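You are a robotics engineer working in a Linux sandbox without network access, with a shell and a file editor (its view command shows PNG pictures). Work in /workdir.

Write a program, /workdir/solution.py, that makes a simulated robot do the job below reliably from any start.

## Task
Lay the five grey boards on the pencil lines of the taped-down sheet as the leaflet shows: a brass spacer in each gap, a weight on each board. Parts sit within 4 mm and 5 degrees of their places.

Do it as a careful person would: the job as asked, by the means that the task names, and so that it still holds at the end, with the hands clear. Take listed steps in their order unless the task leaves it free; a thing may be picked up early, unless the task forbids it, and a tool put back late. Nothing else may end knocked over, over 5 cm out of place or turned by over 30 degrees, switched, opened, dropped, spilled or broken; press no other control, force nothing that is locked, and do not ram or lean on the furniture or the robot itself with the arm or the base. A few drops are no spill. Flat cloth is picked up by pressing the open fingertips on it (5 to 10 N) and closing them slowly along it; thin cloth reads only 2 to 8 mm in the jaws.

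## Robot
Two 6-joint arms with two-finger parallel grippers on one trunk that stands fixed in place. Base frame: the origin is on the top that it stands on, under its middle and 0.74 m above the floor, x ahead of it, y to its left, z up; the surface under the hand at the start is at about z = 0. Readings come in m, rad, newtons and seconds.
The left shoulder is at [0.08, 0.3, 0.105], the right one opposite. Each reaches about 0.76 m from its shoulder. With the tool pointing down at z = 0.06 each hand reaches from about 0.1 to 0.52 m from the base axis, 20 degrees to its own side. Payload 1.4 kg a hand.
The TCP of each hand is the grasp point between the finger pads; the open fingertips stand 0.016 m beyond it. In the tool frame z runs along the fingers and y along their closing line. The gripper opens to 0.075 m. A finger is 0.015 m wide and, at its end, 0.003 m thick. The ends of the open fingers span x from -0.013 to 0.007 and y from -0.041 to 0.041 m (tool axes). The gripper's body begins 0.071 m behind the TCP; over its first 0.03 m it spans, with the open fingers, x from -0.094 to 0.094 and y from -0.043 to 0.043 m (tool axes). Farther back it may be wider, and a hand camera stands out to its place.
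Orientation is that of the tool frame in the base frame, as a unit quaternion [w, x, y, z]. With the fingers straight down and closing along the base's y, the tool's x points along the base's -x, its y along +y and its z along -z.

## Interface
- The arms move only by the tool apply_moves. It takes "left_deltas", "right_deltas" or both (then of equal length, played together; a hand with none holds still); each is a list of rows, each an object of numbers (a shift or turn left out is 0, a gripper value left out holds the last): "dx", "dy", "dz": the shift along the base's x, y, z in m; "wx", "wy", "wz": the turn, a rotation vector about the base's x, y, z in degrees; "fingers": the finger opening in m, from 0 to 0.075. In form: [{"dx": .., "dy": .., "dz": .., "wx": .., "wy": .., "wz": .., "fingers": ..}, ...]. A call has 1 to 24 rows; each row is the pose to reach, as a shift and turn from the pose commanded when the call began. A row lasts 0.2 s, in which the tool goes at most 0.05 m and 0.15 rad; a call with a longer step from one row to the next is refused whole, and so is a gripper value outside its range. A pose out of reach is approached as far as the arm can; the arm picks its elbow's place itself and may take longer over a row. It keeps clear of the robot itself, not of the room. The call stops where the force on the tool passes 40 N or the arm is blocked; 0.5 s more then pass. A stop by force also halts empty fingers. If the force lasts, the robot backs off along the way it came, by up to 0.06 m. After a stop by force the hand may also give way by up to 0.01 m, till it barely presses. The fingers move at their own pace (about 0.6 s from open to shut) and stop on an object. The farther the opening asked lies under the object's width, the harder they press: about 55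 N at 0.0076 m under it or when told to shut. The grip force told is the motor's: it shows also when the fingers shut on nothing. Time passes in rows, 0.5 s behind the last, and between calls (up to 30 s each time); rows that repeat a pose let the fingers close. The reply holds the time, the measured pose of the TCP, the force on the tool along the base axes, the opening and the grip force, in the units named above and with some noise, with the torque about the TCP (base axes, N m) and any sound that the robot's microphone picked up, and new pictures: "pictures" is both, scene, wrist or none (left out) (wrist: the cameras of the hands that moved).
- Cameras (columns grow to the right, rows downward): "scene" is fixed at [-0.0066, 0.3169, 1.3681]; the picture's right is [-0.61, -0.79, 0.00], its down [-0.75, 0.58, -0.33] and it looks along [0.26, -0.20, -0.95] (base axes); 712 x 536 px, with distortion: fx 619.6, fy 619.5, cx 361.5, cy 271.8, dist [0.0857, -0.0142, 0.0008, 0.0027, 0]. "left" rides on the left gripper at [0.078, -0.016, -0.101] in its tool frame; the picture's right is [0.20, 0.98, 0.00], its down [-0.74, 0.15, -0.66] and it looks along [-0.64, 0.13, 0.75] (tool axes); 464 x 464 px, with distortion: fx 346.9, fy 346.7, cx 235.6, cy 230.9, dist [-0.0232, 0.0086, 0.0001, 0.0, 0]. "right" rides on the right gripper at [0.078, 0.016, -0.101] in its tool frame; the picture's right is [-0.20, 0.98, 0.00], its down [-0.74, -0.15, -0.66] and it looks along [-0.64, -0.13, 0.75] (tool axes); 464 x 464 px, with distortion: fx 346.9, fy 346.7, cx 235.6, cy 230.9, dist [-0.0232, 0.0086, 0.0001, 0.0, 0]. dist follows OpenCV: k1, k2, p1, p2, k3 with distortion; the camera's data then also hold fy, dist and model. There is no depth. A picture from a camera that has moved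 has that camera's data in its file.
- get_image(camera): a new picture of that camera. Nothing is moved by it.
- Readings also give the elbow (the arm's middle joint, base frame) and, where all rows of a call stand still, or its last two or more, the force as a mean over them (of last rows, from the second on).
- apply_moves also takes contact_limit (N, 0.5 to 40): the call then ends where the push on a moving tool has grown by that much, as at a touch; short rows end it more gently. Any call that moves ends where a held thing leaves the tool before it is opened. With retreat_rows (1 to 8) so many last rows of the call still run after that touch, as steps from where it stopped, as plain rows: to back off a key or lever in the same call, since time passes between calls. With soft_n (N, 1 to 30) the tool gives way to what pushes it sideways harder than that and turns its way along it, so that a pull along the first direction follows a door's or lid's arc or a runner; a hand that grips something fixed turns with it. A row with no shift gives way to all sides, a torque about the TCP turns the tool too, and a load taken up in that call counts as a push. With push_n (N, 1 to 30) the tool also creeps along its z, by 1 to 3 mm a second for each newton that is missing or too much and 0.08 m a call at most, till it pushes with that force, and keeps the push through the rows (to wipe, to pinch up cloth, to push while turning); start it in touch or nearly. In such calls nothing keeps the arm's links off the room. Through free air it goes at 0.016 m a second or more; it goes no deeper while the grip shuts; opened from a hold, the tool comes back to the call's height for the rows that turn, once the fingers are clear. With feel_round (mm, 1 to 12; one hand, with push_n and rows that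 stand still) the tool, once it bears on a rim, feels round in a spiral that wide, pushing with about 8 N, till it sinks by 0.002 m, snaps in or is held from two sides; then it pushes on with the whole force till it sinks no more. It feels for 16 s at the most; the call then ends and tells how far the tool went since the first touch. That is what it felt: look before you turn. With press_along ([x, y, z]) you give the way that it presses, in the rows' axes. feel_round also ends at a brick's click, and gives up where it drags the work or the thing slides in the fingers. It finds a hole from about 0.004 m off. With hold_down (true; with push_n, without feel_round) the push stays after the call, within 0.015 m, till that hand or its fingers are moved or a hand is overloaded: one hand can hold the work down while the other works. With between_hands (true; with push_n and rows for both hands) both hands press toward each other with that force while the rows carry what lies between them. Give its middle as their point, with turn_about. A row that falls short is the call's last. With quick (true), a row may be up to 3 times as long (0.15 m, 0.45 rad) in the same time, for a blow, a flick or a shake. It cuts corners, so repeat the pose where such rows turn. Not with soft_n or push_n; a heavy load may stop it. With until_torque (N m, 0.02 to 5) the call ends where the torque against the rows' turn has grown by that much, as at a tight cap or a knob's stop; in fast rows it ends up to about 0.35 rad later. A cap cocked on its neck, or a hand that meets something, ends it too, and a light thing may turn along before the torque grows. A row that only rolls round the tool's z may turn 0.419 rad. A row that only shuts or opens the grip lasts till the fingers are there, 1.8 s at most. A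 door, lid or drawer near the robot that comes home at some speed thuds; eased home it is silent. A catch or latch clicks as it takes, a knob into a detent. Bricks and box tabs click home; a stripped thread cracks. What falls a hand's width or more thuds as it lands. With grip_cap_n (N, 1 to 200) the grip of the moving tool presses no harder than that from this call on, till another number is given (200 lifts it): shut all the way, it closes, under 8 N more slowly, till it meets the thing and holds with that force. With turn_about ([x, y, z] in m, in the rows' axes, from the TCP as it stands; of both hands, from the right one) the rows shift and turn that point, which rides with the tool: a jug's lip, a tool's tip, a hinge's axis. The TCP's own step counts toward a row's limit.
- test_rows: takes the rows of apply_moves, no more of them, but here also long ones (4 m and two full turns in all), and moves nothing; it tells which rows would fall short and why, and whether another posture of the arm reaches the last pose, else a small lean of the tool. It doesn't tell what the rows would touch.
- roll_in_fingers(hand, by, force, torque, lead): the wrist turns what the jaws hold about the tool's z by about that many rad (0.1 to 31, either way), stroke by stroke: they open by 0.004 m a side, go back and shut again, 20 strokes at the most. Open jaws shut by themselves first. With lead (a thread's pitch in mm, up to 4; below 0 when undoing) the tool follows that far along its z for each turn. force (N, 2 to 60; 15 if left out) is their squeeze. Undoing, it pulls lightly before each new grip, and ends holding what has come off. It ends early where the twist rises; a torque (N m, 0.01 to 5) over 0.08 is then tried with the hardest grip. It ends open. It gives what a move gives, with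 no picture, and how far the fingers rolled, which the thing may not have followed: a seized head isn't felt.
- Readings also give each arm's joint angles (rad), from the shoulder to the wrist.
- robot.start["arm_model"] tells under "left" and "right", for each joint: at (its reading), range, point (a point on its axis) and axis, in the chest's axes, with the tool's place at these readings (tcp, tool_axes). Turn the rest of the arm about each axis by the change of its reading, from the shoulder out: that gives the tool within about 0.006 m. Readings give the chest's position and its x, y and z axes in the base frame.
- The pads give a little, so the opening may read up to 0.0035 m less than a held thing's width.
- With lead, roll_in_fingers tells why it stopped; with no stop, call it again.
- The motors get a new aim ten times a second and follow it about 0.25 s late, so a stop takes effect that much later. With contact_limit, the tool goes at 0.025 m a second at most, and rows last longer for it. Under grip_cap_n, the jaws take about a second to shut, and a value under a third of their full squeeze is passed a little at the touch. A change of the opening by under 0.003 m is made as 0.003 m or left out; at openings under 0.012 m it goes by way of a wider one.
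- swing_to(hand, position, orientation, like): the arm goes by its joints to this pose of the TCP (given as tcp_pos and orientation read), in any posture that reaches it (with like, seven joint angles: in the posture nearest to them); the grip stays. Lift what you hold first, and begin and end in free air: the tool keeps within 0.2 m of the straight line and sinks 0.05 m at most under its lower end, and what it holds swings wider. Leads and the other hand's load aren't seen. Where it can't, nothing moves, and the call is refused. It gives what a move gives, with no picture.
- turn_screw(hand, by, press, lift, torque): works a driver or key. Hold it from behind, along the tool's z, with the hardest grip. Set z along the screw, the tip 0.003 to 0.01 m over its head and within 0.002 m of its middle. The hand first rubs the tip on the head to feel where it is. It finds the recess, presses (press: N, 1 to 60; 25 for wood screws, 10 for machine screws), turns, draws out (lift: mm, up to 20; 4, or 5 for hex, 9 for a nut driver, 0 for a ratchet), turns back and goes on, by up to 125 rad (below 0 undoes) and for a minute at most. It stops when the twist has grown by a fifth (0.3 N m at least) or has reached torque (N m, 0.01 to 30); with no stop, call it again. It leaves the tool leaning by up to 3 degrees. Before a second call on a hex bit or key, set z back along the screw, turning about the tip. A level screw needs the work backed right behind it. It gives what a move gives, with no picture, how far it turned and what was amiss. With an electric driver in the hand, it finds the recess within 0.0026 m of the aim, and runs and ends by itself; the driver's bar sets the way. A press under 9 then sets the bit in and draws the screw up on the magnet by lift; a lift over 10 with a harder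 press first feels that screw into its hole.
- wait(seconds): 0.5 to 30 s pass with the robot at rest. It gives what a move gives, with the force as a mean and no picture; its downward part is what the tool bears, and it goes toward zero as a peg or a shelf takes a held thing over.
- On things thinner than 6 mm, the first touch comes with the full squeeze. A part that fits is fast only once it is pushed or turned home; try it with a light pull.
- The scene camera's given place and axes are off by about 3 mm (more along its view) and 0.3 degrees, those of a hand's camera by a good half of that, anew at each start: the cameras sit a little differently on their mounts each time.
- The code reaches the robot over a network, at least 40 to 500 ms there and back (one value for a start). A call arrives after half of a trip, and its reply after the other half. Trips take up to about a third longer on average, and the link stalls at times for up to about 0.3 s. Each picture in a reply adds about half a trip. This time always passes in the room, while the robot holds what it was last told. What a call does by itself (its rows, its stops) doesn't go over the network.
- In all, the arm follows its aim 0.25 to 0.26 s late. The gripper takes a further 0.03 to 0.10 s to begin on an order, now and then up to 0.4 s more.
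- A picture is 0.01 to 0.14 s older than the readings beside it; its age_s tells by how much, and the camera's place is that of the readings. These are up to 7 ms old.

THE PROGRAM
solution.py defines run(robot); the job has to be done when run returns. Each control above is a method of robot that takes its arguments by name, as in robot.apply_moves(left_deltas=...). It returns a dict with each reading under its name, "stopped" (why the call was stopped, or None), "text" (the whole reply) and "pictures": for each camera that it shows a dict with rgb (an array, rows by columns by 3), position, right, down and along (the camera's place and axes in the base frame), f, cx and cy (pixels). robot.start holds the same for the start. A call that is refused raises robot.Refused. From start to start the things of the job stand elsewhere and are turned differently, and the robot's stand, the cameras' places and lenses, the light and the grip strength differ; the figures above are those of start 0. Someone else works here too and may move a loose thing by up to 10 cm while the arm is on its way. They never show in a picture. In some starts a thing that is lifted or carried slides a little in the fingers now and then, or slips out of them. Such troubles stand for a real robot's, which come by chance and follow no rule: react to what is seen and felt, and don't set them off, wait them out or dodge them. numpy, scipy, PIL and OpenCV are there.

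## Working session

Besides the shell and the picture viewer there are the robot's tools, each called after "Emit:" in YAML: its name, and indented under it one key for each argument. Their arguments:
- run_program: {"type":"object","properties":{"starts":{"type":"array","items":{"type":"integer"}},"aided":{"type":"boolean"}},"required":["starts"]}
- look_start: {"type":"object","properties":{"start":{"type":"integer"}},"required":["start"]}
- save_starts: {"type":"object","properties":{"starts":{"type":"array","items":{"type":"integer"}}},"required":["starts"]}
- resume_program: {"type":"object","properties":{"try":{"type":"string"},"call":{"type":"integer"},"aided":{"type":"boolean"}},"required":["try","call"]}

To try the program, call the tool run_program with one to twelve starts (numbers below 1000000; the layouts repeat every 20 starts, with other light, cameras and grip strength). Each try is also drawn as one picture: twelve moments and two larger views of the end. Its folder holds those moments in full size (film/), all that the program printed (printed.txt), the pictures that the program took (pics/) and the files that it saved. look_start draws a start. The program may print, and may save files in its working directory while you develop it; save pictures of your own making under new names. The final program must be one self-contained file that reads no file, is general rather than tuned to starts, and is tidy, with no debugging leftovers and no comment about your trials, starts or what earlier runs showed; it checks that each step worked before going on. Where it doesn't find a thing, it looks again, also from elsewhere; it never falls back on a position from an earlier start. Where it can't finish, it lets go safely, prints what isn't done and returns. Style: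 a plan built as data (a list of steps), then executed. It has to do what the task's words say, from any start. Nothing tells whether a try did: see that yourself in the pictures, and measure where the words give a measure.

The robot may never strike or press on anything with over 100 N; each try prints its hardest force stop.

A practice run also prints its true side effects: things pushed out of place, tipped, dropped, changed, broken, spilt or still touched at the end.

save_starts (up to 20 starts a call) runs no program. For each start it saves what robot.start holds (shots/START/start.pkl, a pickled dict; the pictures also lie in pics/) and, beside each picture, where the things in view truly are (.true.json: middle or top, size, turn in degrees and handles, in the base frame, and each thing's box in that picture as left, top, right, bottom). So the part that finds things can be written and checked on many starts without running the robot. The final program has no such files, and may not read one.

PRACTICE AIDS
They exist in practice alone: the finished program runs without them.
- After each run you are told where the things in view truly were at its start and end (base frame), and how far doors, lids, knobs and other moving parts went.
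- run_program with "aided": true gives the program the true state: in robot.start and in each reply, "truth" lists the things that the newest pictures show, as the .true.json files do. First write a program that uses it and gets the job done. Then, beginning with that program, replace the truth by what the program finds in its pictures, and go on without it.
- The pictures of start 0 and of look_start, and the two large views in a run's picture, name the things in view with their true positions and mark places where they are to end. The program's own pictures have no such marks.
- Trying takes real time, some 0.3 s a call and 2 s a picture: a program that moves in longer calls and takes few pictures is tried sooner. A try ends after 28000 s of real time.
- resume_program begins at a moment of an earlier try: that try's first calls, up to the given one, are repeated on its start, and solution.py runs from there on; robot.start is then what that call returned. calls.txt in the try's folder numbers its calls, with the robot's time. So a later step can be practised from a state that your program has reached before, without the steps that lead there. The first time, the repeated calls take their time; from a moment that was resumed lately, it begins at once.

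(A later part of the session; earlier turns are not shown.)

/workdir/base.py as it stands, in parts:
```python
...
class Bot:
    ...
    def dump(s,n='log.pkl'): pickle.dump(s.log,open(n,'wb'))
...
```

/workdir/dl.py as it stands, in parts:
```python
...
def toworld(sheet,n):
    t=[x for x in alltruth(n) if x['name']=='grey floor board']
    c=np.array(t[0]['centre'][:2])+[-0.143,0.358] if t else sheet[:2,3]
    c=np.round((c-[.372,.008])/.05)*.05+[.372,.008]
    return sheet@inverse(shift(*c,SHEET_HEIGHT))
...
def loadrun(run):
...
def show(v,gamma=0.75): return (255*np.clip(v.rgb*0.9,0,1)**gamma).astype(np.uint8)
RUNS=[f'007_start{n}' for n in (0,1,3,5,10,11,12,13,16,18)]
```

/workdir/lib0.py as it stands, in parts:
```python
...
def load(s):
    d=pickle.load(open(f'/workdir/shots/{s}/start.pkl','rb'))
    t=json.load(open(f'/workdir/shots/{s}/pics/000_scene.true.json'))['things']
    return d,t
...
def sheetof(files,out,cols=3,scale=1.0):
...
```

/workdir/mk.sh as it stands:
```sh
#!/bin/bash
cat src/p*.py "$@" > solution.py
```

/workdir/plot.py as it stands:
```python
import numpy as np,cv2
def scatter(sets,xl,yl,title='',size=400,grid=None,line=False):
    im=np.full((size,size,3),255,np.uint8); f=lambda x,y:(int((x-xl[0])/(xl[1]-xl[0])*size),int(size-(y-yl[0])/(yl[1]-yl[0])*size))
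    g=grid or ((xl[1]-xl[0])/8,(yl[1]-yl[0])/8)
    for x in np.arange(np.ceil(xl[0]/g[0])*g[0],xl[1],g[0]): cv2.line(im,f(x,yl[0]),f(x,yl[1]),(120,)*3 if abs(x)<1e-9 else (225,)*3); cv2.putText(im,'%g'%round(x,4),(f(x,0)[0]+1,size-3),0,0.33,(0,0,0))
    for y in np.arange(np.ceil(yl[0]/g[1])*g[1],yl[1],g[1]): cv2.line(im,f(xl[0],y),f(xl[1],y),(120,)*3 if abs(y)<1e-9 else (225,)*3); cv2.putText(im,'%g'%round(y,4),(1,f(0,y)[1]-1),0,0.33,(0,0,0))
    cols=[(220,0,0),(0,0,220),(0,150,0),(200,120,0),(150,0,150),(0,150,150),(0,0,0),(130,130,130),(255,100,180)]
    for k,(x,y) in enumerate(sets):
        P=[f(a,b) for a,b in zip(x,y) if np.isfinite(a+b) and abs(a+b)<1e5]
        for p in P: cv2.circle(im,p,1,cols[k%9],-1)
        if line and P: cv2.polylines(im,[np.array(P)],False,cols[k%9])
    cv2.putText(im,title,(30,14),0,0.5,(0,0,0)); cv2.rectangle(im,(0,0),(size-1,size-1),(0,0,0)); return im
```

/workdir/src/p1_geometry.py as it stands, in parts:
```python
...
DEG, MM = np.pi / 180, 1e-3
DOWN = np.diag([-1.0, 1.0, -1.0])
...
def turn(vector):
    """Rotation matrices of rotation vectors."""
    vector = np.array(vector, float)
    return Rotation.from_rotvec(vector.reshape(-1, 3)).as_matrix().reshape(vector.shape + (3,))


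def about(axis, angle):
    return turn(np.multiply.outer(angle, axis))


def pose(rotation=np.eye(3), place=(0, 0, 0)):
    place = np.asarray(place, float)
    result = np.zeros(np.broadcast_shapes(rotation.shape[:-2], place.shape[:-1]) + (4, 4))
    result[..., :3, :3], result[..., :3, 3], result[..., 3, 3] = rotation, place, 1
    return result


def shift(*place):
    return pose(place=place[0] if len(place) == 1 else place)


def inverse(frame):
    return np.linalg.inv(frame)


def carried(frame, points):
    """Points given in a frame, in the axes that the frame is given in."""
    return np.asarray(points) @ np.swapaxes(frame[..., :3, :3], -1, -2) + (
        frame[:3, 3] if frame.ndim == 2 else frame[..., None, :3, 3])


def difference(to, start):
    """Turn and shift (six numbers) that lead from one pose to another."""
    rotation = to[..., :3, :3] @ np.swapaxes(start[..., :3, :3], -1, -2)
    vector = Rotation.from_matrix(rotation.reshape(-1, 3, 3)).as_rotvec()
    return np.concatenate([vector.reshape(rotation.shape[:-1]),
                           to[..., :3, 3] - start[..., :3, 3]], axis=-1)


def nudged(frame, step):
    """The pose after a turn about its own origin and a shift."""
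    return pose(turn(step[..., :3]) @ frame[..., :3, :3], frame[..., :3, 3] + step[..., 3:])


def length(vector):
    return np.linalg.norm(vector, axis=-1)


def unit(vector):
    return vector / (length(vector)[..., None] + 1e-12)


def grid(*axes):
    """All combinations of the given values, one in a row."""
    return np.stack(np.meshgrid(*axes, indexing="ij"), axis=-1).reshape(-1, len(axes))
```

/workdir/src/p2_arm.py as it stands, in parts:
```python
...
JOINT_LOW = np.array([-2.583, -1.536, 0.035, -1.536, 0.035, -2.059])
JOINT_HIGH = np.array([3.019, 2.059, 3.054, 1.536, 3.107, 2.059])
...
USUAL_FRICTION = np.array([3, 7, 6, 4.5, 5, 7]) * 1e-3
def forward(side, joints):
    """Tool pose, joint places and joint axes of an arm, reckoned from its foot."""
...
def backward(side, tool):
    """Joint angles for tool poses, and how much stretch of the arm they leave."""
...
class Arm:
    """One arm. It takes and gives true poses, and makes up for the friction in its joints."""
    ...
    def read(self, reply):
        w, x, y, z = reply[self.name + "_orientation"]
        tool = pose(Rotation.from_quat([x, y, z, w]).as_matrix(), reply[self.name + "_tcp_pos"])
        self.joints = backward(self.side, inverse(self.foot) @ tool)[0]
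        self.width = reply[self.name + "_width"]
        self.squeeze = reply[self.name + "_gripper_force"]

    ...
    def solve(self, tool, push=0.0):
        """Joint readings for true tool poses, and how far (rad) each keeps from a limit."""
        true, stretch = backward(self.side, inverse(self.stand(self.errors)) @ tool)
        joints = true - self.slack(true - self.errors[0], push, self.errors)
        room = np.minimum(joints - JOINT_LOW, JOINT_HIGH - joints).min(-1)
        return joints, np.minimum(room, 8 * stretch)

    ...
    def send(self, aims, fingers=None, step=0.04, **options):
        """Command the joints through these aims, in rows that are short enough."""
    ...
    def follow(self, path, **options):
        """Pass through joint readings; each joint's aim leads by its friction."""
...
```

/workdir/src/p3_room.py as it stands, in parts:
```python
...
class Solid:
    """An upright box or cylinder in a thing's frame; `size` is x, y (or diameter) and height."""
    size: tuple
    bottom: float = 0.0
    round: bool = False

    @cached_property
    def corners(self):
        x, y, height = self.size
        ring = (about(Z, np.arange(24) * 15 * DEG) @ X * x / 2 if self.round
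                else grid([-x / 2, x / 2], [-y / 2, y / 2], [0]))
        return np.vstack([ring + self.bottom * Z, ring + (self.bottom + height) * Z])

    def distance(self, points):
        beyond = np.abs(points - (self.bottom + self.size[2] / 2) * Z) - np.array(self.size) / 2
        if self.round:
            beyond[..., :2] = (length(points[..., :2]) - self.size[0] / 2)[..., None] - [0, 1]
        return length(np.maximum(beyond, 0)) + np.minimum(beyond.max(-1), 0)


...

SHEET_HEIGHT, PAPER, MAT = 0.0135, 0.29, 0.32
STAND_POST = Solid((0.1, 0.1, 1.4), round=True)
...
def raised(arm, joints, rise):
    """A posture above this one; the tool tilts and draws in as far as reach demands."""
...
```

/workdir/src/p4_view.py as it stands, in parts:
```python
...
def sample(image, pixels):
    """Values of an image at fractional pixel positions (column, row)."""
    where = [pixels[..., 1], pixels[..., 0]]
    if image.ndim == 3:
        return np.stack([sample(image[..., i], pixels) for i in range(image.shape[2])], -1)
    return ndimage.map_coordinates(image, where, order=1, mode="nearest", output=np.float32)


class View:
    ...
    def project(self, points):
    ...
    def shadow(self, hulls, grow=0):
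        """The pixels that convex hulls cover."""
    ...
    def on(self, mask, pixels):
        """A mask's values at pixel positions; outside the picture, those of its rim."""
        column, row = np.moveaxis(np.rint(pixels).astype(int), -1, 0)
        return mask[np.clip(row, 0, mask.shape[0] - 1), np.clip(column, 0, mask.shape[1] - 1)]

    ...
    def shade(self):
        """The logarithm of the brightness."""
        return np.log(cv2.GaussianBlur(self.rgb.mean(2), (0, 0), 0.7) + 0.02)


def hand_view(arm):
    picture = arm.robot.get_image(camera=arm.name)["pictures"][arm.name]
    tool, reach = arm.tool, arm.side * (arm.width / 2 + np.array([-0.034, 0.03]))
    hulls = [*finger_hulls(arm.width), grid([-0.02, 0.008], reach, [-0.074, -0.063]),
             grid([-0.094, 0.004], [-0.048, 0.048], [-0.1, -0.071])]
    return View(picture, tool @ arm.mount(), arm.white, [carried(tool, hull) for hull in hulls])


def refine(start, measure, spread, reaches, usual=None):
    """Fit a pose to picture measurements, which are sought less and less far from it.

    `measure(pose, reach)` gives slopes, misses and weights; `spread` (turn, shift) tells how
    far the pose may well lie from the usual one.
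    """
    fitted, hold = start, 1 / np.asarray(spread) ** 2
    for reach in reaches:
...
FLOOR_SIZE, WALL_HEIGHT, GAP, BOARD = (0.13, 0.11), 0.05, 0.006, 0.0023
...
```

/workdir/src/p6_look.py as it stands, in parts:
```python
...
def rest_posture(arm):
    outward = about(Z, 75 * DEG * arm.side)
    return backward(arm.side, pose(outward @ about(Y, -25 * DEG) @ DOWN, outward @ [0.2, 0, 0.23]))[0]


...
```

View /workdir/v/s.png

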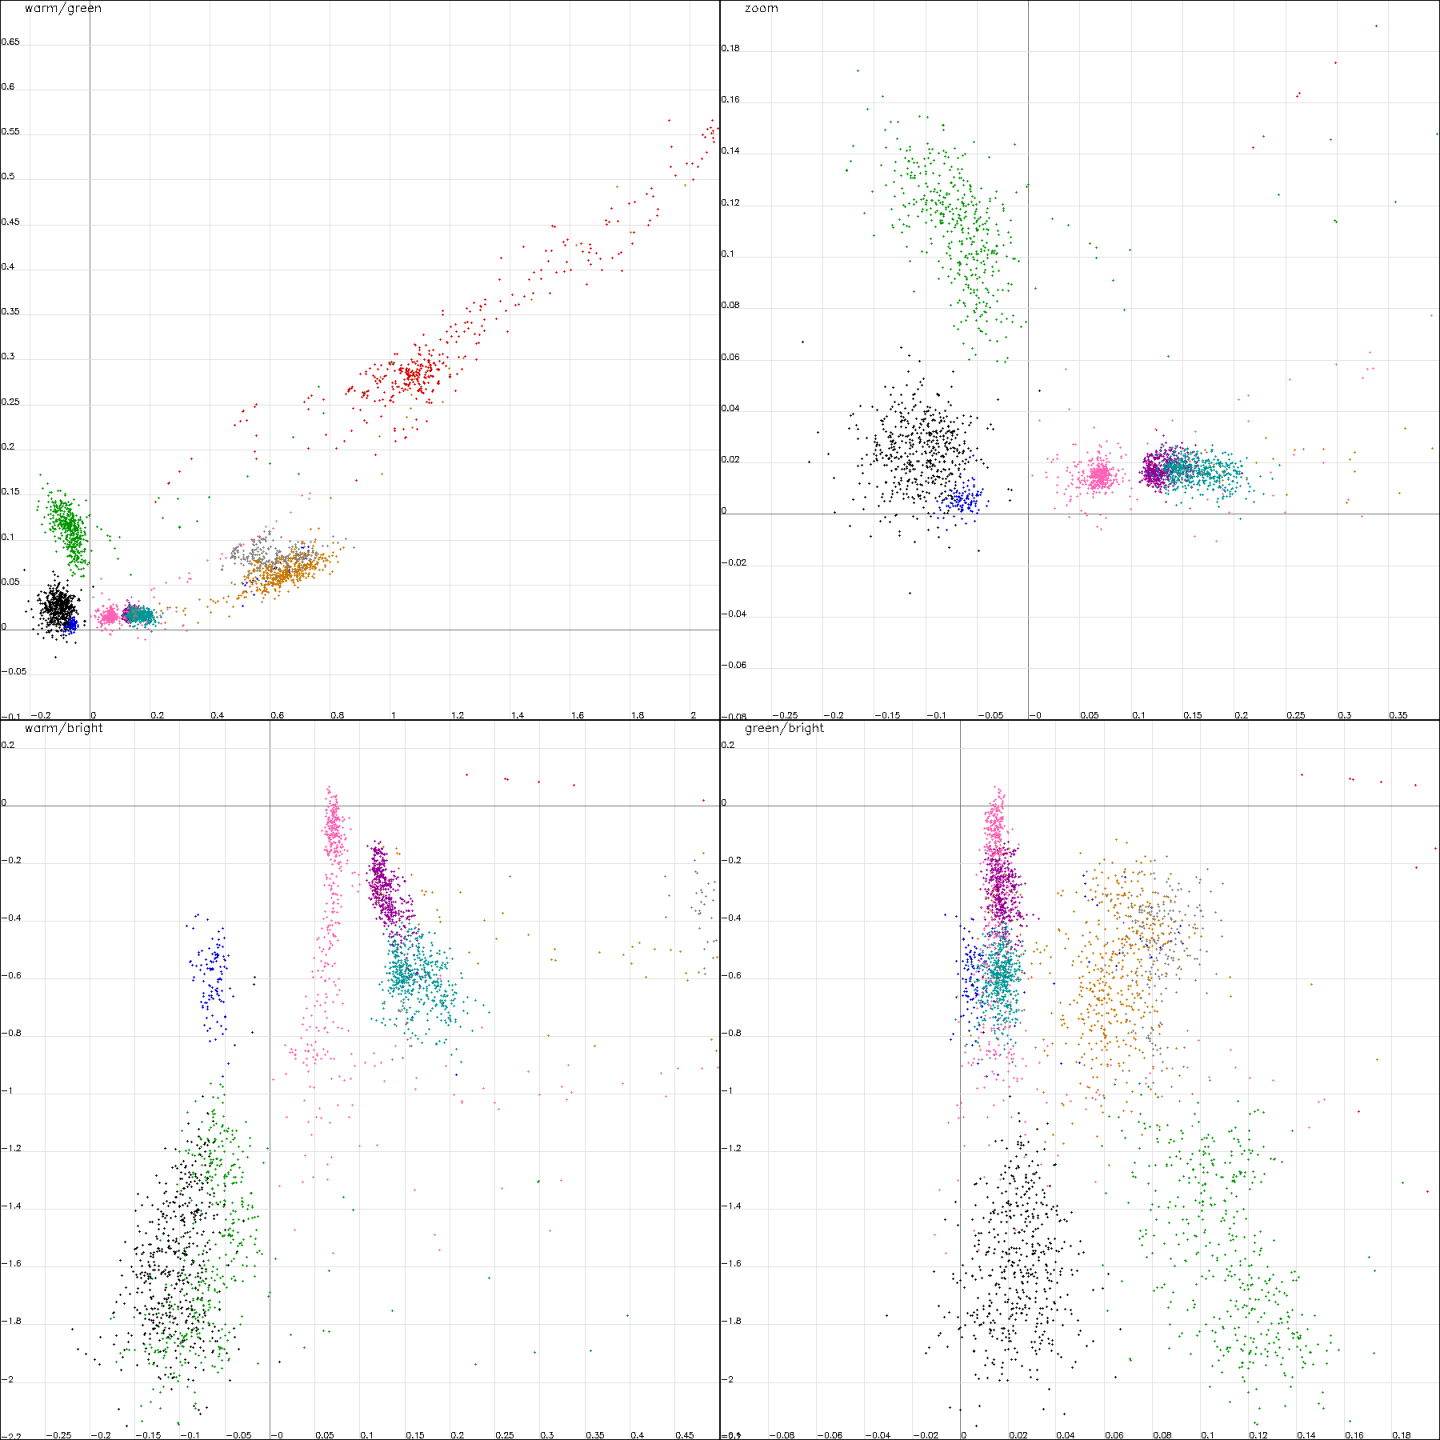

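```bash
cd /workdir && python3 - <<'E'
s=open('src/p4_view.py').read()
s=s.replace('''        return np.log(cv2.GaussianBlur(self.rgb.mean(2), (0, 0), 0.7) + 0.02)
''','''        return np.log(cv2.GaussianBlur(self.rgb.mean(2), (0, 0), 0.7) + 0.02)

    @cached_property
    def smooth(self):
        return cv2.GaussianBlur(self.rgb, (0, 0), 0.6)

    @cached_property
    def stuff(self):
        """Which pixels show which material, judged by their colour against the paper's."""
        red, green, blue = np.moveaxis(np.log(cv2.GaussianBlur(self.rgb, (0, 0), 1.1) + 0.02), 2, 0)
        warm, tint = red - blue, green - (red + blue) / 2
        brass = tint > np.maximum(0.125, 0.035 + 0.15 * warm)
        iron = (tint > 0.06) & (warm < 0.15) & (green < -0.8)
        return {"brass": brass & ~iron, "iron": iron,
                "card": (warm > 0.095) & (warm < 0.27) & (np.abs(tint - 0.015) < 0.03),
                "wood": (warm > 0.35) & ~brass,
                "table": (warm < -0.025) & (tint < 0.035) & (green > -1.15)}
''')
open('src/p4_view.py','w').write(s)
s=open('src/p3_room.py').read()
s=s.replace('''    size: tuple
    bottom: float = 0.0
    round: bool = False
''','''    size: tuple
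    bottom: float = 0.0
    round: bool = False
    stuff: str = ""
''')
open('src/p3_room.py','w').write(s)
E
cat > src/p5_things.py <<'E'
# ---------------------------------------------------------------- the things

@dataclass(eq=False)
class Kind:
    """A sort of thing: its shape, and the poses in which it may rest over a spot of the table."""
    name: str
    solids: list
    mass: float
    rests: list
    symmetries: np.ndarray

    @property
    def stuff(self):
        return self.solids[0].stuff

    @cached_property
    def core(self):
        """Points well inside the parts that are made of the thing's main stuff."""
        shares = grid(*[np.linspace(-0.4, 0.4, n) for n in (4, 3, 2)])
        return np.vstack([
            shares * solid.size * ([0.75, 0.75, 1] if solid.round else 1) + solid.corners.mean(0)
            for solid in self.solids if solid.stuff == self.stuff])


@dataclass(eq=False)
class Thing:
    kind: Kind
    pose: np.ndarray

    @property
    def middle(self):
        return carried(self.pose, self.kind.core.mean(0))

    def hulls(self):
        return [carried(self.pose, solid.corners) for solid in self.kind.solids]


def resting(solids, rotation, height=0.0):
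    """The pose in which a turned shape stands over the origin."""
    corners = np.vstack([solid.corners for solid in solids]) @ rotation.T
    middle = solids[0].corners.mean(0) @ rotation.T
    return pose(rotation, [-middle[0], -middle[1], height - corners[:, 2].min()])


def board_kind(name, x, y, rests):
    solids = [Solid((x, y, BOARD), -BOARD / 2, stuff="card")]
    return Kind(name, solids, 0.02, [resting(solids, *rest) for rest in rests],
                pose(turn(np.pi * np.array([0 * X, X, Y, Z]))))


def weight_kind(name, diameter, mass):
    solids = [Solid((diameter, diameter, 0.026), 0, True, "iron"),
              Solid((0.011, 0.011, 0.01), 0.026, True, "iron"),
              Solid((0.018, 0.018, 0.008), 0.036, True, "brass")]
    return Kind(name, solids, mass, [resting(solids, about(X, tilt * DEG)) for tilt in (0, 90)],
                pose(about(Z, np.arange(0, 360, 10) * DEG)))


def spacer_kind():
    solids = [Solid((0.026, 0.012, 0.019), 0.004, stuff="brass"),
              Solid((0.07, 0.022, 0.002), 0.002, stuff="brass"),
              Solid((0.07, 0.005, 0.002), 0, stuff="brass")]
    leans = [0 * X, 0.5 * X, 0.3 * Y, 105 * DEG * X]
    return Kind("spacer", solids, 0.08, [resting(solids, turn(lean)) for lean in leans],
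                pose(about(Z, np.array([0, np.pi]))))


FLAT = np.eye(3)
FLOOR = board_kind("floor board", *FLOOR_SIZE, [(about(X, 90 * DEG), 0.006), (FLAT, SHEET_HEIGHT)])
LONG_WALL = board_kind("long wall", FLOOR_SIZE[0], WALL_HEIGHT, [(FLAT, 0.018)])
SHORT_WALL = board_kind("short wall", FLOOR_SIZE[1], WALL_HEIGHT, [(FLAT, 0.018)])
LARGE_WEIGHT = weight_kind("large weight", 0.052, 0.43)
SMALL_WEIGHT = weight_kind("small weight", 0.03, 0.16)
SPACER = spacer_kind()
FAMILIES = [[LARGE_WEIGHT, SMALL_WEIGHT], [SPACER], [LONG_WALL, SHORT_WALL], [FLOOR]]


def outline(view, kind, frame, spacing=5.0):
    """Points on a thing's outline in a view: for each stuff the points and outward normals.

    A board is taken by the face that it shows to the camera.
    """
    rims = []
    for solid in kind.solids:
        corners = solid.corners
        if solid.stuff == "card":
            corners = corners[4:] if (view.place - frame[:3, 3]) @ frame[:3, 2] > 0 else corners[:4]
        corners = carried(frame, corners)
        pixels = view.project(corners)
        order = cv2.convexHull(pixels.astype(np.float32), returnPoints=False).ravel()
        order = np.r_[order, order[0]]
        sides = np.diff(pixels[order], axis=0)
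        rims.append((corners[order], pixels[order], unit(sides)[:, ::-1] * [1, -1],
                     np.r_[0, np.cumsum(length(sides))]))
    found = {}
    for solid, (corners, pixels, normals, run) in zip(kind.solids, rims):
        stations = np.linspace(0, run[-1], int(np.clip(run[-1] / spacing, 16, 90)), endpoint=False)
        stations += stations[1] / 2
        points = np.stack([np.interp(stations, run, column) for column in corners.T], -1)
        spots, shown = view.project(points), np.ones(len(points), bool)
        for other, (_, rim, outward, _) in zip(kind.solids, rims):
            if other is not solid and other.stuff in (solid.stuff, "brass"):
                shown &= ((spots[:, None] - rim[:-1]) * outward).sum(-1).max(1) > -0.01
        side = np.clip(np.searchsorted(run, stations) - 1, 0, len(normals) - 1)
        found.setdefault(solid.stuff, []).append(np.c_[points, normals[side]][shown])
    return {stuff: np.vstack(rows) for stuff, rows in found.items()}


def seek_edges(view, stuff, pixels, normals, reach):
    """How far out along the normals a stuff ends, whether it does so, and where that can be seen."""
    offsets = np.arange(-reach - 4, reach + 4.1, 0.5 if reach < 5 else 1.0)
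    scan = pixels[:, None] + offsets[:, None] * normals[:, None]
    span, rows = round(3 / (offsets[1] - offsets[0])), np.arange(len(pixels))
    free = ndimage.minimum_filter1d(view.on(view.free, scan), span + 1, axis=1)
    inside = np.cumsum(view.on(view.stuff[stuff], scan), axis=1) / span
    fall = np.zeros(inside.shape)
    fall[:, span:-span] = 2 * inside[:, span:-span] - inside[:, :-2 * span] - inside[:, 2 * span:]
    best = (fall * free - 0.4 * np.abs(offsets) / (reach + 4)).argmax(1)
    found, seen = (fall * free)[rows, best] > 0.45, free[:, len(offsets) // 2]
    if reach >= 5:
        return offsets[best] + 0.5, found, seen
    along = normals[:, None, ::-1] * [1, -1]
    colours = np.mean([sample(view.smooth, scan + k * along) for k in (-1.2, 0, 1.2)], axis=0)
    change = length(ndimage.gaussian_filter1d(colours, 1.2, axis=1, order=1, mode="nearest"))
    change *= np.abs(offsets - offsets[best, None]) < (5 if stuff == "card" else 3)
    if stuff == "card":
        crest = (change >= ndimage.maximum_filter1d(change, 3, axis=1)) & (change > 0.013)
        best, found = crest.argmax(1), found & crest.any(1)
    else:
        best = change.argmax(1)
    best = np.clip(best, 1, len(offsets) - 2)
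    before, top, after = (change[rows, best + k] for k in (-1, 0, 1))
    fine = np.clip(0.5 * (after - before) / (2 * top - before - after + 1e-9), -1, 1)
    return offsets[best] + 0.5 * fine, found, seen


def outline_misses(view, kind, frame, reach):
    """For a thing's outline in a view: slopes, misses in pixels, found and seen."""
    parts = []
    for stuff, rows in outline(view, kind, frame).items():
        points, normals = rows[:, :3], rows[:, 3:]
        parts.append((view.slopes(points, normals, frame[:3, 3]),
                      *seek_edges(view, stuff, view.project(points), normals, reach)))
    return [np.concatenate(column) for column in zip(*parts)]


def fit(thing, views, spread, reach=0.012, usual=None):
    """The thing, moved to where its outline fits the views; it is sought up to `reach` away."""
    def measure(frame, radius):
        parts = []
        for view in views:
            pixels = max(radius * view.picture["f"] / length(view.place - frame[:3, 3]), 2.0)
            slopes, misses, found, _ = outline_misses(view, thing.kind, frame, round(pixels))
            scale = max(0.4 * pixels, 0.8)
            parts.append((slopes, misses, found / (1 + (misses / scale) ** 2) ** 2 / scale ** 2 / 2))
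        return [np.concatenate(column) for column in zip(*parts)]

    radii = [reach * share for share in (1, 1, 0.7, 0.5, 0.3, 0.2, 0.1)] + [0, 0]
    return Thing(thing.kind, refine(thing.pose, measure, spread, radii, usual))


def support(thing, view):
    """The share of a thing's outline that a view bears out, and the share that it can see."""
    _, misses, found, seen = outline_misses(view, thing.kind, thing.pose, 4)
    scale = 1 + 0.7 * MM * view.picture["f"] / length(view.place - thing.middle)
    return (found * seen * np.exp(-(misses / scale) ** 2 / 2)).sum() / max(seen.sum(), 8), seen.mean()


def filled(kind, frames, view):
    """For each pose the share of the thing's core on its own stuff, and the share in sight."""
    pixels = view.project(carried(frames, kind.core))
    seen = view.on(view.free, pixels)
    return (view.on(view.stuff[kind.stuff], pixels) & seen).mean(-1), seen.mean(-1)


def rest_spread(thing):
    """How far a thing that was roughly found may be turned and shifted."""
    tilt = 0.3 if thing.kind is SPACER else 0.03
    return [tilt, tilt, 0.3, 0.02, 0.02, 0.006]


def identify(family, spot, views):
    """The thing of a family that best explains the views near a spot, and its support."""
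    span = 0.012 if family[0].stuff != "card" else 0.036
    shifts = pose(place=spot * [1, 1, 0] + grid(*[np.linspace(-span, span, 7)] * 2, [0]))
    yaws = pose(about(Z, np.arange(0, 360, 15) * DEG))
    tries = []
    for kind in family:
        for rest in kind.rests:
            upright = abs(rest[2, 2]) > 0.999
            turns = yaws[:1 if kind.solids[0].round else 12] if upright else yaws
            frames = shifts[:, None] @ turns @ rest
            shares = sum(filled(kind, frames, view)[0] for view in views)
            shares -= length(frames[..., :2, 3] - spot[:2])
            for column in np.argsort(-shares.max(0))[:2]:
                guess = Thing(kind, frames[shares[:, column].argmax(), column])
                thing = fit(guess, views, rest_spread(guess))
                borne, seen = np.array([support(thing, view) for view in views]).T
                tries.append((borne @ seen / (seen.sum() + 0.1) - 0.03 * (not upright), thing))
    return max(tries, key=lambda entry: entry[0])[::-1]


def detect(family, views, spots, known=()):
    """The things of a family that views show on a grid of spots, beside the known ones."""
    kind, found = family[0], []
    height = carried(kind.rests[0], kind.core.mean(0))[2]
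    points = spots + height * Z
    votes, voters = np.zeros(points.shape[:2]), np.full(points.shape[:2], 1.0)
    for view in views:
        pixels = view.project(points)
        covered = view.shadow([hull for thing in known for hull in thing.hulls()], 2)
        say = view.on(view.free & ~covered, pixels) / length(points - view.place) ** 2
        votes += say * view.on(view.stuff[kind.stuff], pixels)
        voters += say
    votes = ndimage.gaussian_filter(votes / voters, 3 if kind.stuff == "card" else 1.2)
    for _ in range(14):
        peak = np.unravel_index(votes.argmax(), votes.shape)
        if votes[peak] < 0.3:
            break
        spot = points[peak]
        votes[length(points - spot) < (0.045 if kind.stuff == "card" else 0.022)] = 0
        near = [view for view in views if view.on(view.free, view.project(spot))
                and view.on(view.stuff[kind.stuff], view.project(spot))]
        near = sorted(near, key=lambda view: length(view.place - spot))[:3]
        if not near:
            continue
        thing, borne = identify(family, spot, near)
        print('   ',kind.name,spot.round(3),round(votes.max(),2),len(near),thing.kind.name,round(borne,2)) if VERB else 0
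        if borne > 0.5 and all(length(thing.middle - other.middle) > 0.018
                               for other in [*known, *found]):
            found.append(thing)
            for solid in thing.kind.solids:
                votes[solid.distance(carried(inverse(thing.pose), points)) < 0.012] = 0
    return found


VERB=False
E
cat >> dl.py <<'E'
KN={'grey floor board':FLOOR,'long wall board':LONG_WALL,'short wall board':SHORT_WALL,'brass spacer':SPACER,'large iron weight':LARGE_WEIGHT,'small iron weight':SMALL_WEIGHT}
def bbmid(th):
    c=np.vstack([s.corners for s in th.kind.solids]); return carried(th.pose,(c.min(0)+c.max(0))/2)
def overlay(v,things,ctr=None,half=60,z=3,col=(255,0,0)):
    c=np.array([232,232.]) if ctr is None else v.project(ctr); x0,y0=(c-half).round()
    A=np.array([[z,0,(-x0+.5)*z-.5],[0,z,(-y0+.5)*z-.5]]); im=cv2.warpAffine(show(v),A,(int(2*half*z),)*2,flags=cv2.INTER_CUBIC)
    for th in things:
        for st,rows in outline(v,th.kind,th.pose,2).items():
            for u in v.project(rows[:,:3])@A[:,:2].T+A[:,2]: cv2.circle(im,tuple(np.rint(u*16).astype(int)),14,col,-1,cv2.LINE_AA,4)
    return im
E
cat > t5.py <<'E'
from dl import *
import dl
res={}
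for run in sys.argv[1:] or RUNS:
    d,V,T=loadrun(run); t0=time.time(); things=[]; H=[v for v in V if v.name!='scene']
    xs,ys=np.arange(-.1,.75,.004),np.arange(-.62,.68,.004); spots=grid(xs,ys,[0]).reshape(len(xs),len(ys),3)
    for fam in FAMILIES: things+=detect(fam,H,spots,things)
    print(run,'%.0fs'%(time.time()-t0),len(things),end=' | ')
    used=set()
    for t in T:
        if t['name'] not in KN: continue
        c=[th for th in things if th.kind is KN[t['name']] and length(bbmid(th)-t['at'])<0.03]
        if not c: print('MISS',t['name'],t['centre'],end='; '); continue
        th=c[0]; used.add(th); e=(bbmid(th)-t['at'])*1e3; tilt=np.degrees(np.arccos(abs(th.pose[2,2]) if th.kind.stuff=='card' else th.pose[2,2]))
        if length(e)>3 or abs(tilt-t['tilt'])>6: print(th.kind.name,e.round(1),round(tilt),t['tilt'],end='; ')
    for th in things:
        if th not in used: print('EXTRA',th.kind.name,(th.middle*1e3).round(),end='; ')
    print(); res[run]=[(th.kind.name,th.pose) for th in things]
    pickle.dump(res[run],open(f'runs/{run}/things.pkl','wb'))
E
(python3 t5.py 007_start{0,1,3,5,10} > v/o1.txt &  python3 t5.py 007_start{11,12,13,16,18} > v/o2.txt; wait); cat v/o1.txt v/o2.txt
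```

```text
007_start0 18s 11 | MISS grey floor board [0.515, -0.3, 0.061]; long wall [-4.6 -2.3  3.8] 1 0; long wall [-4.7 -1.3  3.1] 0 0; short wall [-4.3 -2.4  3.3] 0 0; MISS short wall board [0.315, 0.306, 0.021]; spacer [-2.  -3.1  1.6] 20 16; spacer [2.1 1.4 4.5] 16 0; large weight [ 1.5 -3.  -2.3] 0 0; small weight [-4.7 -2.1  2.6] 0 0; small weight [ 1.3 -4.5 -2.7] 1 0; small weight [-4.  -2.2  2.1] 0 0; MISS small iron weight [0.589, -0.29, 0.022]; 
007_start1 16s 12 | floor board [-2.7 -1.8  1. ] 89 90; long wall [-3.3 -3.3  4. ] 0 0; long wall [-5.  -2.7  5.1] 1 0; short wall [-3.8 -1.8  2.5] 0 0; short wall [-3.7 -2.3  2. ] 0 0; spacer [-6.2 -1.9  2.5] 1 0; spacer [-2.  -4.6  3.9] 5 0; spacer [-1.9 -3.7  1. ] 7 0; MISS brass spacer [0.201, -0.232, 0.012]; MISS large iron weight [0.168, -0.078, 0.022]; MISS small iron weight [0.589, -0.249, 0.022]; small weight [-3.5 -1.5 -0.3] 1 0; small weight [-2.8 -3.6 -0.2] 0 0; small weight [-4.9 -2.2  1.9] 0 0; EXTRA spacer [358. -45.   6.]; 
007_start3 20s 12 | floor board [ 2.2 -0.1  2.3] 84 90; long wall [-4.7 -2.   4.2] 0 0; long wall [-4.9 -2.1  4.8] 1 0; short wall [-3.7 -0.9  2.4] 0 0; short wall [-5.7 -3.7  5.6] 1 0; MISS brass spacer [0.147, -0.164, 0.012]; spacer [-2.2 -2.6  2.4] 11 13; small weight [-3.2 -2.6  0.6] 1 0; MISS small iron weight [0.189, -0.11, 0.022]; EXTRA large weight [527. -93.  23.]; EXTRA small weight [455. -65.  24.]; EXTRA small weight [ 435. -122.   24.]; EXTRA spacer [365. -39.   9.]; EXTRA spacer [ 633. -184.    3.]; 
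007_start5 23s 13 | MISS grey floor board [0.515, -0.1, 0.061]; short wall [-3.4 -4.   4.4] 1 0; spacer [-2.3 -2.6  2.2] 3 0; spacer [-2.3  2.6 -3.9] 1 0; large weight [-3.3 -2.4 -3.5] 1 0; small weight [-2.1 -2.9  1.6] 1 0; small weight [-2.5 -2.5  1.3] 1 0; small weight [-4.   0.7 -0.7] 1 0; small weight [-2.2 -2.7  1.2] 1 0; 
007_start10 23s 14 | floor board [-1.8 -1.9  2.5] 89 90; long wall [-3.3 -1.4  2.2] 0 0; long wall [ 8.5 -1.9  2.1] 1 0; short wall [-3.1 -1.2  1.7] 0 0; short wall [-2.7 -1.3  1.6] 1 0; spacer [-2.3 -1.9  1.4] 5 0; spacer [ 0.1 -2.8 -1. ] 4 0; spacer [-1.8 -2.4  3.2] 2 0; large weight [-2.5 -2.8  0.9] 0 0; small weight [-2.5 -2.   1.3] 0 0; small weight [-1.1 -2.9 -0.2] 1 0; small weight [ 0.7 -1.6 -3.8] 1 0; small weight [-5.1 -3.8  2.8] 1 0; 
007_start11 25s 13 | floor board [-2.7 -3.7  2.5] 90 90; long wall [-3.4 -3.9  3.9] 1 0; long wall [-3.1 -3.3  4.1] 0 0; short wall [-1.7 -2.7  3. ] 0 0; short wall [-2.9 -3.3  4.3] 1 0; spacer [ 0.2  1.9 -2.9] 2 0; spacer [-0.9  0.7 -4.5] 4 0; spacer [-1.7 -3.1  2.5] 4 0; small weight [-3.4 -0.5  1.6] 2 0; small weight [-0.1  1.7 -6.5] 1 0; MISS small iron weight [0.649, -0.028, 0.022]; small weight [-8.8 -4.2 -0.6] 0 0; 
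007_start12 17s 14 | floor board [ 5.  -2.1  0.5] 84 90; long wall [-5.5 -2.2  4.8] 1 0; long wall [-5.7 -1.3  5.6] 1 0; short wall [-3.5 -1.   2.1] 0 0; spacer [-2.4 -2.1  1.8] 2 0; spacer [-2.1 -1.9 -0.9] 6 0; spacer [-1.2 -3.6  1.1] 4 0; spacer [ 1.5 -4.8 -6.3] 5 0; large weight [-4.  -2.8  1.7] 0 0; small weight [-3.7 -2.9  2.3] 0 0; small weight [ 2.6 -2.6 -2.8] 0 0; small weight [-3.5 -2.8  1.6] 1 0; small weight [ 0.7 -6.5 -3.8] 1 0; 
007_start13 21s 12 | floor board [-2.9 -2.6  3.6] 89 90; long wall [-5.3 -4.2  3.9] 1 0; long wall [-4.2 -0.   1. ] 1 0; short wall [-3.4 -2.5  2.9] 2 0; spacer [-2.9 -3.6  0. ] 3 0; spacer [-3.9 -2.  -0.1] 1 0; spacer [-2.3 -3.3  0.1] 2 0; spacer [-3.1 -1.5  2.8] 2 0; large weight [-3.4 -3.5  1. ] 1 0; small weight [-1.  -0.9 -4.2] 1 0; MISS small iron weight [0.16, 0.153, 0.022]; MISS small iron weight [0.643, -0.027, 0.022]; small weight [-5.9 -4.4  1.2] 1 0; 
007_start16 20s 14 | floor board [ 1.3 -3.9  3.8] 86 87; long wall [-3.  -2.5  1. ] 1 0; long wall [-3.3 -1.9  2.6] 0 0; short wall [-4.3 -2.2  3.3] 0 0; MISS short wall board [0.215, 0.353, 0.021]; MISS brass spacer [0.213, -0.219, 0.021]; spacer [ 3.  -1.3  6.7] 18 0; small weight [-4.8 -3.1  0.9] 0 0; small weight [ 0.8 -4.4 -3. ] 1 0; small weight [-4.5 -3.1  0.3] 0 0; small weight [-4.6 -2.1  1.2] 1 0; EXTRA spacer [180. -83.   3.]; EXTRA short wall [186. 382.  21.]; 
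007_start18 19s 13 | MISS grey floor board [0.465, -0.3, 0.061]; long wall [-3.3 -1.9  1.7] 1 0; long wall [-2.2 -2.   0.3] 2 0; short wall [-1.8 -1.8  1.9] 1 0; short wall [-3.8 -1.4  1.8] 0 0; spacer [-7.1  2.4  6.8] 22 0; spacer [-2.8 -1.5 -0.8] 101 105; spacer [-1.9 -2.9  3.2] 14 15; spacer [-2.2 -2.7  0.4] 4 0; large weight [-1.9 -2.8 -0.3] 0 0; small weight [-1.6 -2.2 -1.8] 1 0; small weight [-2.7 -2.4 -0.6] 1 0; small weight [-5.7 -2.1  0.1] 0 0; small weight [-2.6 -4.2 -1.3] 0 0; 
```

```bash
cd /workdir && cat > t6.py <<'E'
from dl import *
KK={k.name:k for k in KN.values()}
ims=[]
for run in ('007_start10','007_start18'):
    d,V,T=loadrun(run); things=[Thing(KK[n],p) for n,p in pickle.load(open(f'runs/{run}/things.pkl','rb'))]
    for th in things:
        vs=sorted([v for v in V if v.name!='scene' and support(th,v)[1]>0.7],key=lambda v:length(v.place-th.middle))
        if vs:
            v=vs[0]; half=(0.085 if th.kind.stuff=='card' else 0.045)*347/length(v.place-th.middle)
            im=overlay(v,[th],th.middle,half,150/half); cv2.putText(im,'%d %.2f'%(len(vs),support(th,v)[0]),(3,15),0,.5,(255,255,0)); ims.append(im[:298,:298])
sheetof(ims[:24],'v/s.png',6)
E
python3 t6.py
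```

```text
(no output)
```

View /workdir/v/s.png

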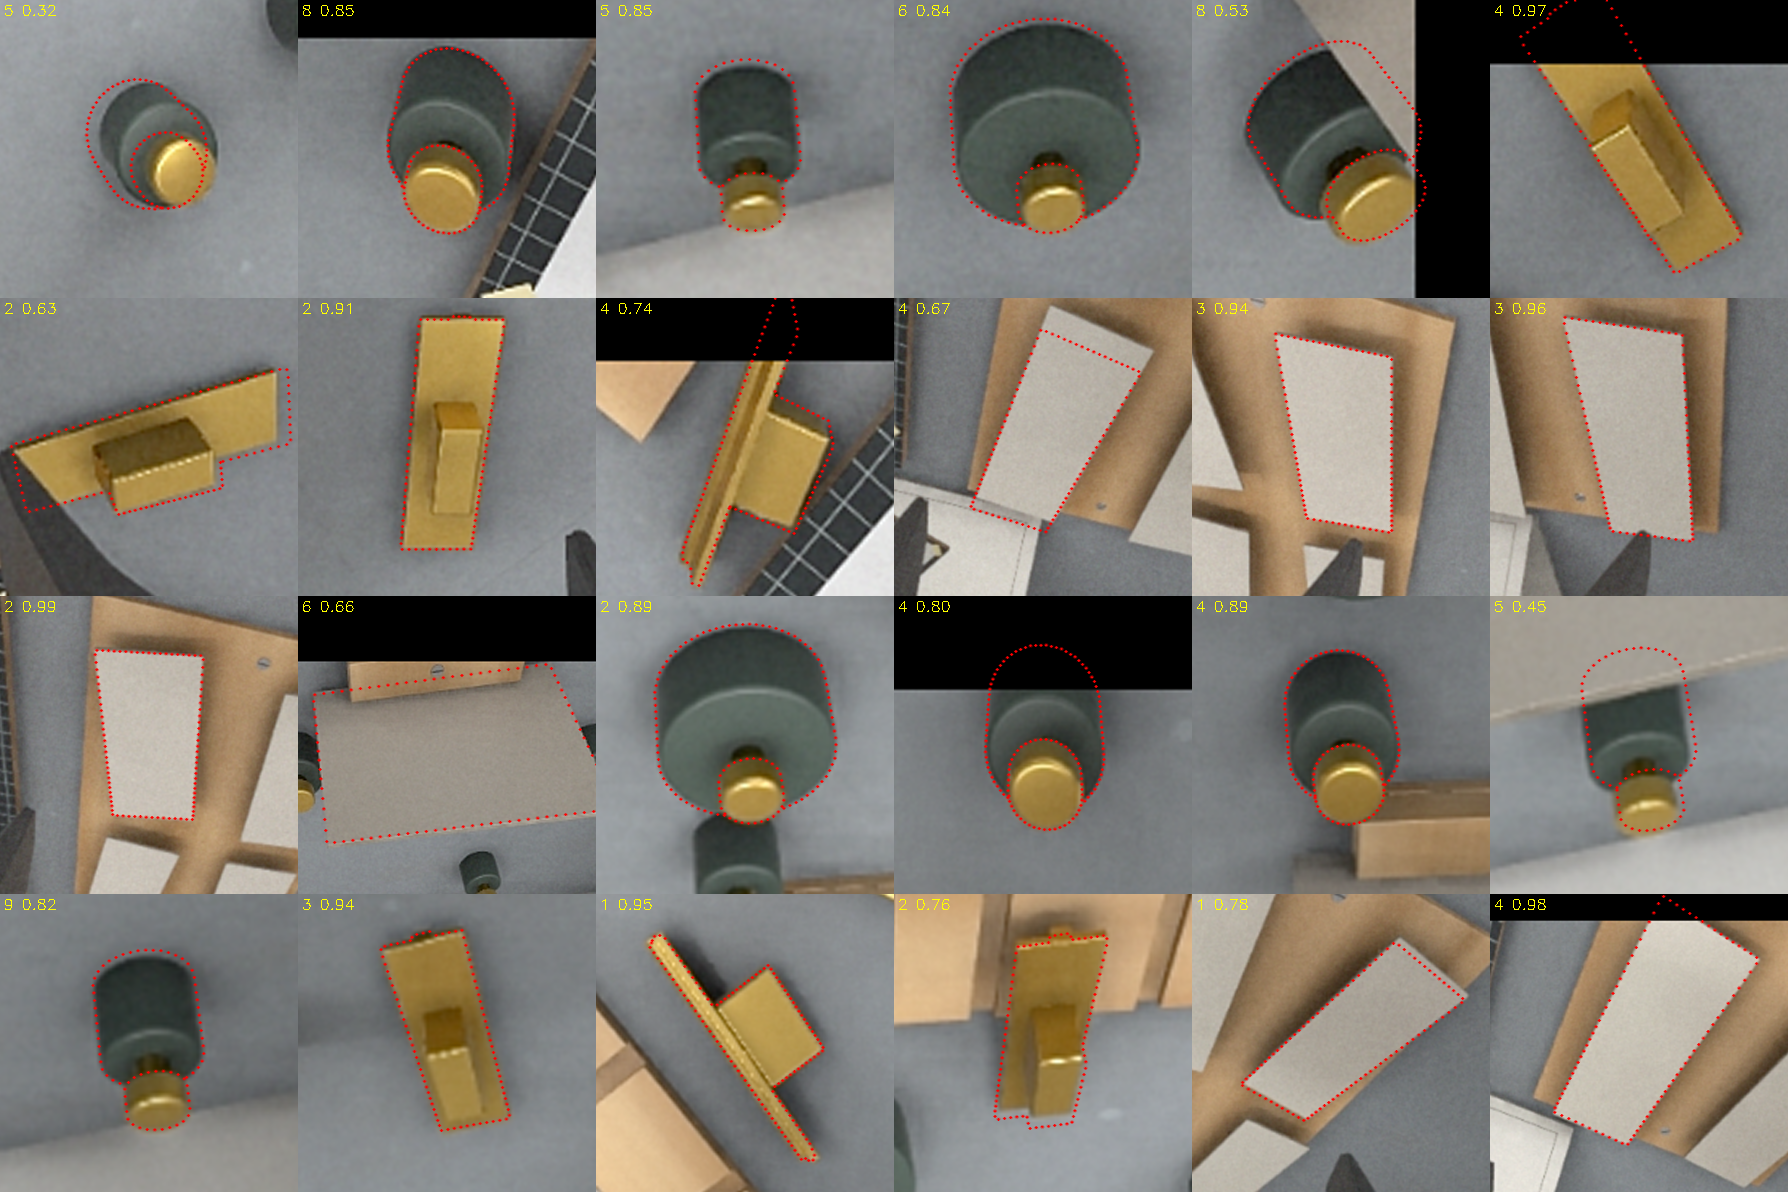

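```bash
cd /workdir && sed -i 's/SHEET_HEIGHT, PAPER, MAT = 0.0135/SHEET_HEIGHT, PAPER, MAT = 0.012/' src/p3_room.py && cat > dev_e6.py <<'E'
import pickle
def run(robot):
    arms=[Arm(robot,n) for n in('left','right')]; data=dict(ilc=[],tests=[])
    for arm in arms: arm.follow([raised(arm,arm.joints,0.03),raised(arm,arm.joints,0.11),rest_posture(arm)])
    arm=arms[0]; rng=np.random.default_rng(0); static=USUAL_FRICTION
    arm.friction=0.5*static
    def tool(r,az,z,t,roll,side=0): return pose(about(Z,az)@about(Y,-t)@about(X,side)@about(Z,roll)@DOWN,arm.foot[:3,3]+about(Z,az)@[r,0,z])
    for k in range(15):
        r=[0.22,0.3,0.4,0.5,0.57][k%5]; T=tool(r,-0.9+0.05*k,0.085 ,[0,0,5,25,40][k%5]*DEG,rng.uniform(-1.2,1.2)*(k%5<3))
        if arm.solve(T)[1]<0.03: continue
        arm.follow([arm.solve(shift(0,0,0.02)@T)[0]]); trim=np.zeros(6); rec=[]; mode=k//5
        for it in range(5):
            way=np.array([1,1,1,-1,1,1.]); goal=arm.solve(nudged(T,trim),way)[0]
            a=goal-way*static*[2.5,2.5,3.5][mode]; b=goal+way*static*0.5
            arm.send([[a,a,b,b],[a,a]+list(np.linspace(a,b,5)[1:])+[b],[a,a,b,b]][mode])
            e=difference(T,arm.tool); trim+=e*([0.6]*3+[1 if it==0 else 0.7]*3); rec.append(e)
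        t0=arm.tool; arm.send([arm.aim+[0,0.004/r,0,0,0,0]]*2); low=difference(arm.tool,t0)
        data['ilc'].append((r,mode,rec,low))
        print(mode,r,' '.join('%.1f'%(1e3*length(e[3:])) for e in rec),'rot %.1f'%(length(rec[-1][:3])/DEG),(about(Z,0.9-0.05*k)@low[3:]*1e3).round(1))
    arm.follow([arm.solve(tool(0.28,-0.9,0.12,0.1,0))[0]])
    while len(data['tests'])<260:
        T=tool(rng.uniform(0.07,0.24),-0.9,rng.uniform(0.03,0.12),rng.uniform(-30,45)*DEG,rng.uniform(-1.9,1.9),rng.uniform(-.3,.3))
        q,room=backward(1,inverse(arm.foot)@T)
        if min((q-JOINT_LOW).min(),(JOINT_HIGH-q).min())<0.03: continue
        path=np.linspace(arm.aim,q,7)[1:]
        st=difference(forward(1,path)[0],forward(1,arm.aim)[0])
        rows=[dict(zip(("wx","wy","wz","dx","dy","dz"),(s/([DEG]*3+[1]*3)).tolist())) for s in st]
        data['tests'].append((q,robot.test_rows(left_deltas=rows)['text']))
    pickle.dump(data,open('data.pkl','wb'))
E
./mk.sh dev_e6.py; sed -i 's/\[-0.143,0.358\]/[-0.14,0.36]/; s/\[.372,.008\]/[.375,.01]/g' dl.py
```

```text
(no output)
```

Emit:
run_program:
  starts: [6]

```text
start 6: the program crashed; ended at 76 s after 38 calls; force stops 0; side effects: cover layout leaflet is still touched; picture: runs/008_start6/film.png
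truly, at the start (base frame, m): grey floor board middle [0.365, -0.2, 0.061], turned 0.0 degrees; long wall board middle [0.322, 0.49, 0.021], turned -88.0 degrees; long wall board middle [0.322, 0.4, 0.021], turned -92.0 degrees; short wall board middle [0.172, 0.49, 0.021], turned -91.0 degrees; short wall board middle [0.167, 0.406, 0.021], turned -83.0 degrees; brass spacer middle [0.258, -0.115, 0.012], turned 83.0 degrees; brass spacer middle [0.302, -0.195, 0.012], turned 178.0 degrees; brass spacer middle [-0.03, -0.193, 0.012], turned -155.0 degrees; brass spacer middle [0.417, -0.3, 0.012], turned 19.0 degrees; large iron weight middle [0.522, -0.161, 0.022], turned 145.0 degrees; small iron weight middle [0.485, -0.067, 0.022], turned -138.0 degrees; small iron weight middle [0.303, -0.271, 0.022], turned 32.0 degrees; small iron weight middle [0.276, -0.032, 0.022], turned 95.0 degrees; small iron weight middle [0.396, -0.101, 0.022], turned -77.0 degrees; leaflet middle [0.501, 0.193, 0.133], turned -90.0 degrees; pressing pad middle [0.315, -0.375, 0.015], turned -90.0 degrees
truly, at the end (base frame, m): grey floor board middle [0.365, -0.2, 0.061], turned 0.0 degrees; long wall board middle [0.322, 0.49, 0.021], turned -88.0 degrees; long wall board middle [0.322, 0.4, 0.021], turned -92.0 degrees; short wall board middle [0.172, 0.49, 0.021], turned -91.0 degrees; short wall board middle [0.167, 0.406, 0.021], turned -83.0 degrees; brass spacer middle [0.258, -0.115, 0.012], turned 83.0 degrees; brass spacer middle [0.302, -0.195, 0.012], turned 178.0 degrees; brass spacer middle [-0.03, -0.193, 0.012], turned -155.0 degrees; brass spacer middle [0.417, -0.3, 0.012], turned 19.0 degrees; large iron weight middle [0.522, -0.161, 0.022], turned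 145.0 degrees; small iron weight middle [0.485, -0.067, 0.022], turned -138.0 degrees; small iron weight middle [0.303, -0.271, 0.022], turned 32.0 degrees; small iron weight middle [0.276, -0.032, 0.022], turned 95.0 degrees; small iron weight middle [0.396, -0.101, 0.022], turned -77.0 degrees; small wall board middle [0.16, -0.515, 0.029], turned -90.0 degrees; six-sided bottom board middle [0.18, -0.375, 0.059], turned -180.0 degrees
0 0.22 2.3 2.1 0.7 1.6 1.2 rot 0.3 [-1.3  0.2 -5.4]
0 0.3 2.9 1.0 1.3 1.9 1.0 rot 0.2 [-0.2 -0.5 -5.2]
0 0.4 2.3 1.1 0.6 1.1 0.7 rot 0.3 [-0.6  0.7 -5.6]
0 0.5 15.0 11.0 6.8 1.9 0.4 rot 0.2 [-0.1 -1.3 -4.2]
0 0.57 2.3 2.7 2.5 2.0 2.4 rot 0.1 [-0.3 -0.4 -5.1]
Traceback (most recent call last):
  File "solution.py", line 991, in run
    arm.follow([arm.solve(shift(0,0,0.02)@T)[0]]); trim=np.zeros(6); rec=[]; mode=k//5
    ~~~~~~~~~~^^^^^^^^^^^^^^^^^^^^^^^^^^^^^^^^^^^
  File "solution.py", line 278, in follow
    self.send(aims, **options)
    ~~~~~~~~~^^^^^^^^^^^^^^^^^
  File "solution.py", line 267, in send
    raise Trouble(f"the {self.name} arm stopped short ({reply['stopped']})")
<run_path>.Trouble: the left arm stopped short (stopped in row 6 (left hand): the arm was blocked (hand on something outside); the commanded pose is now the measured one)
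```

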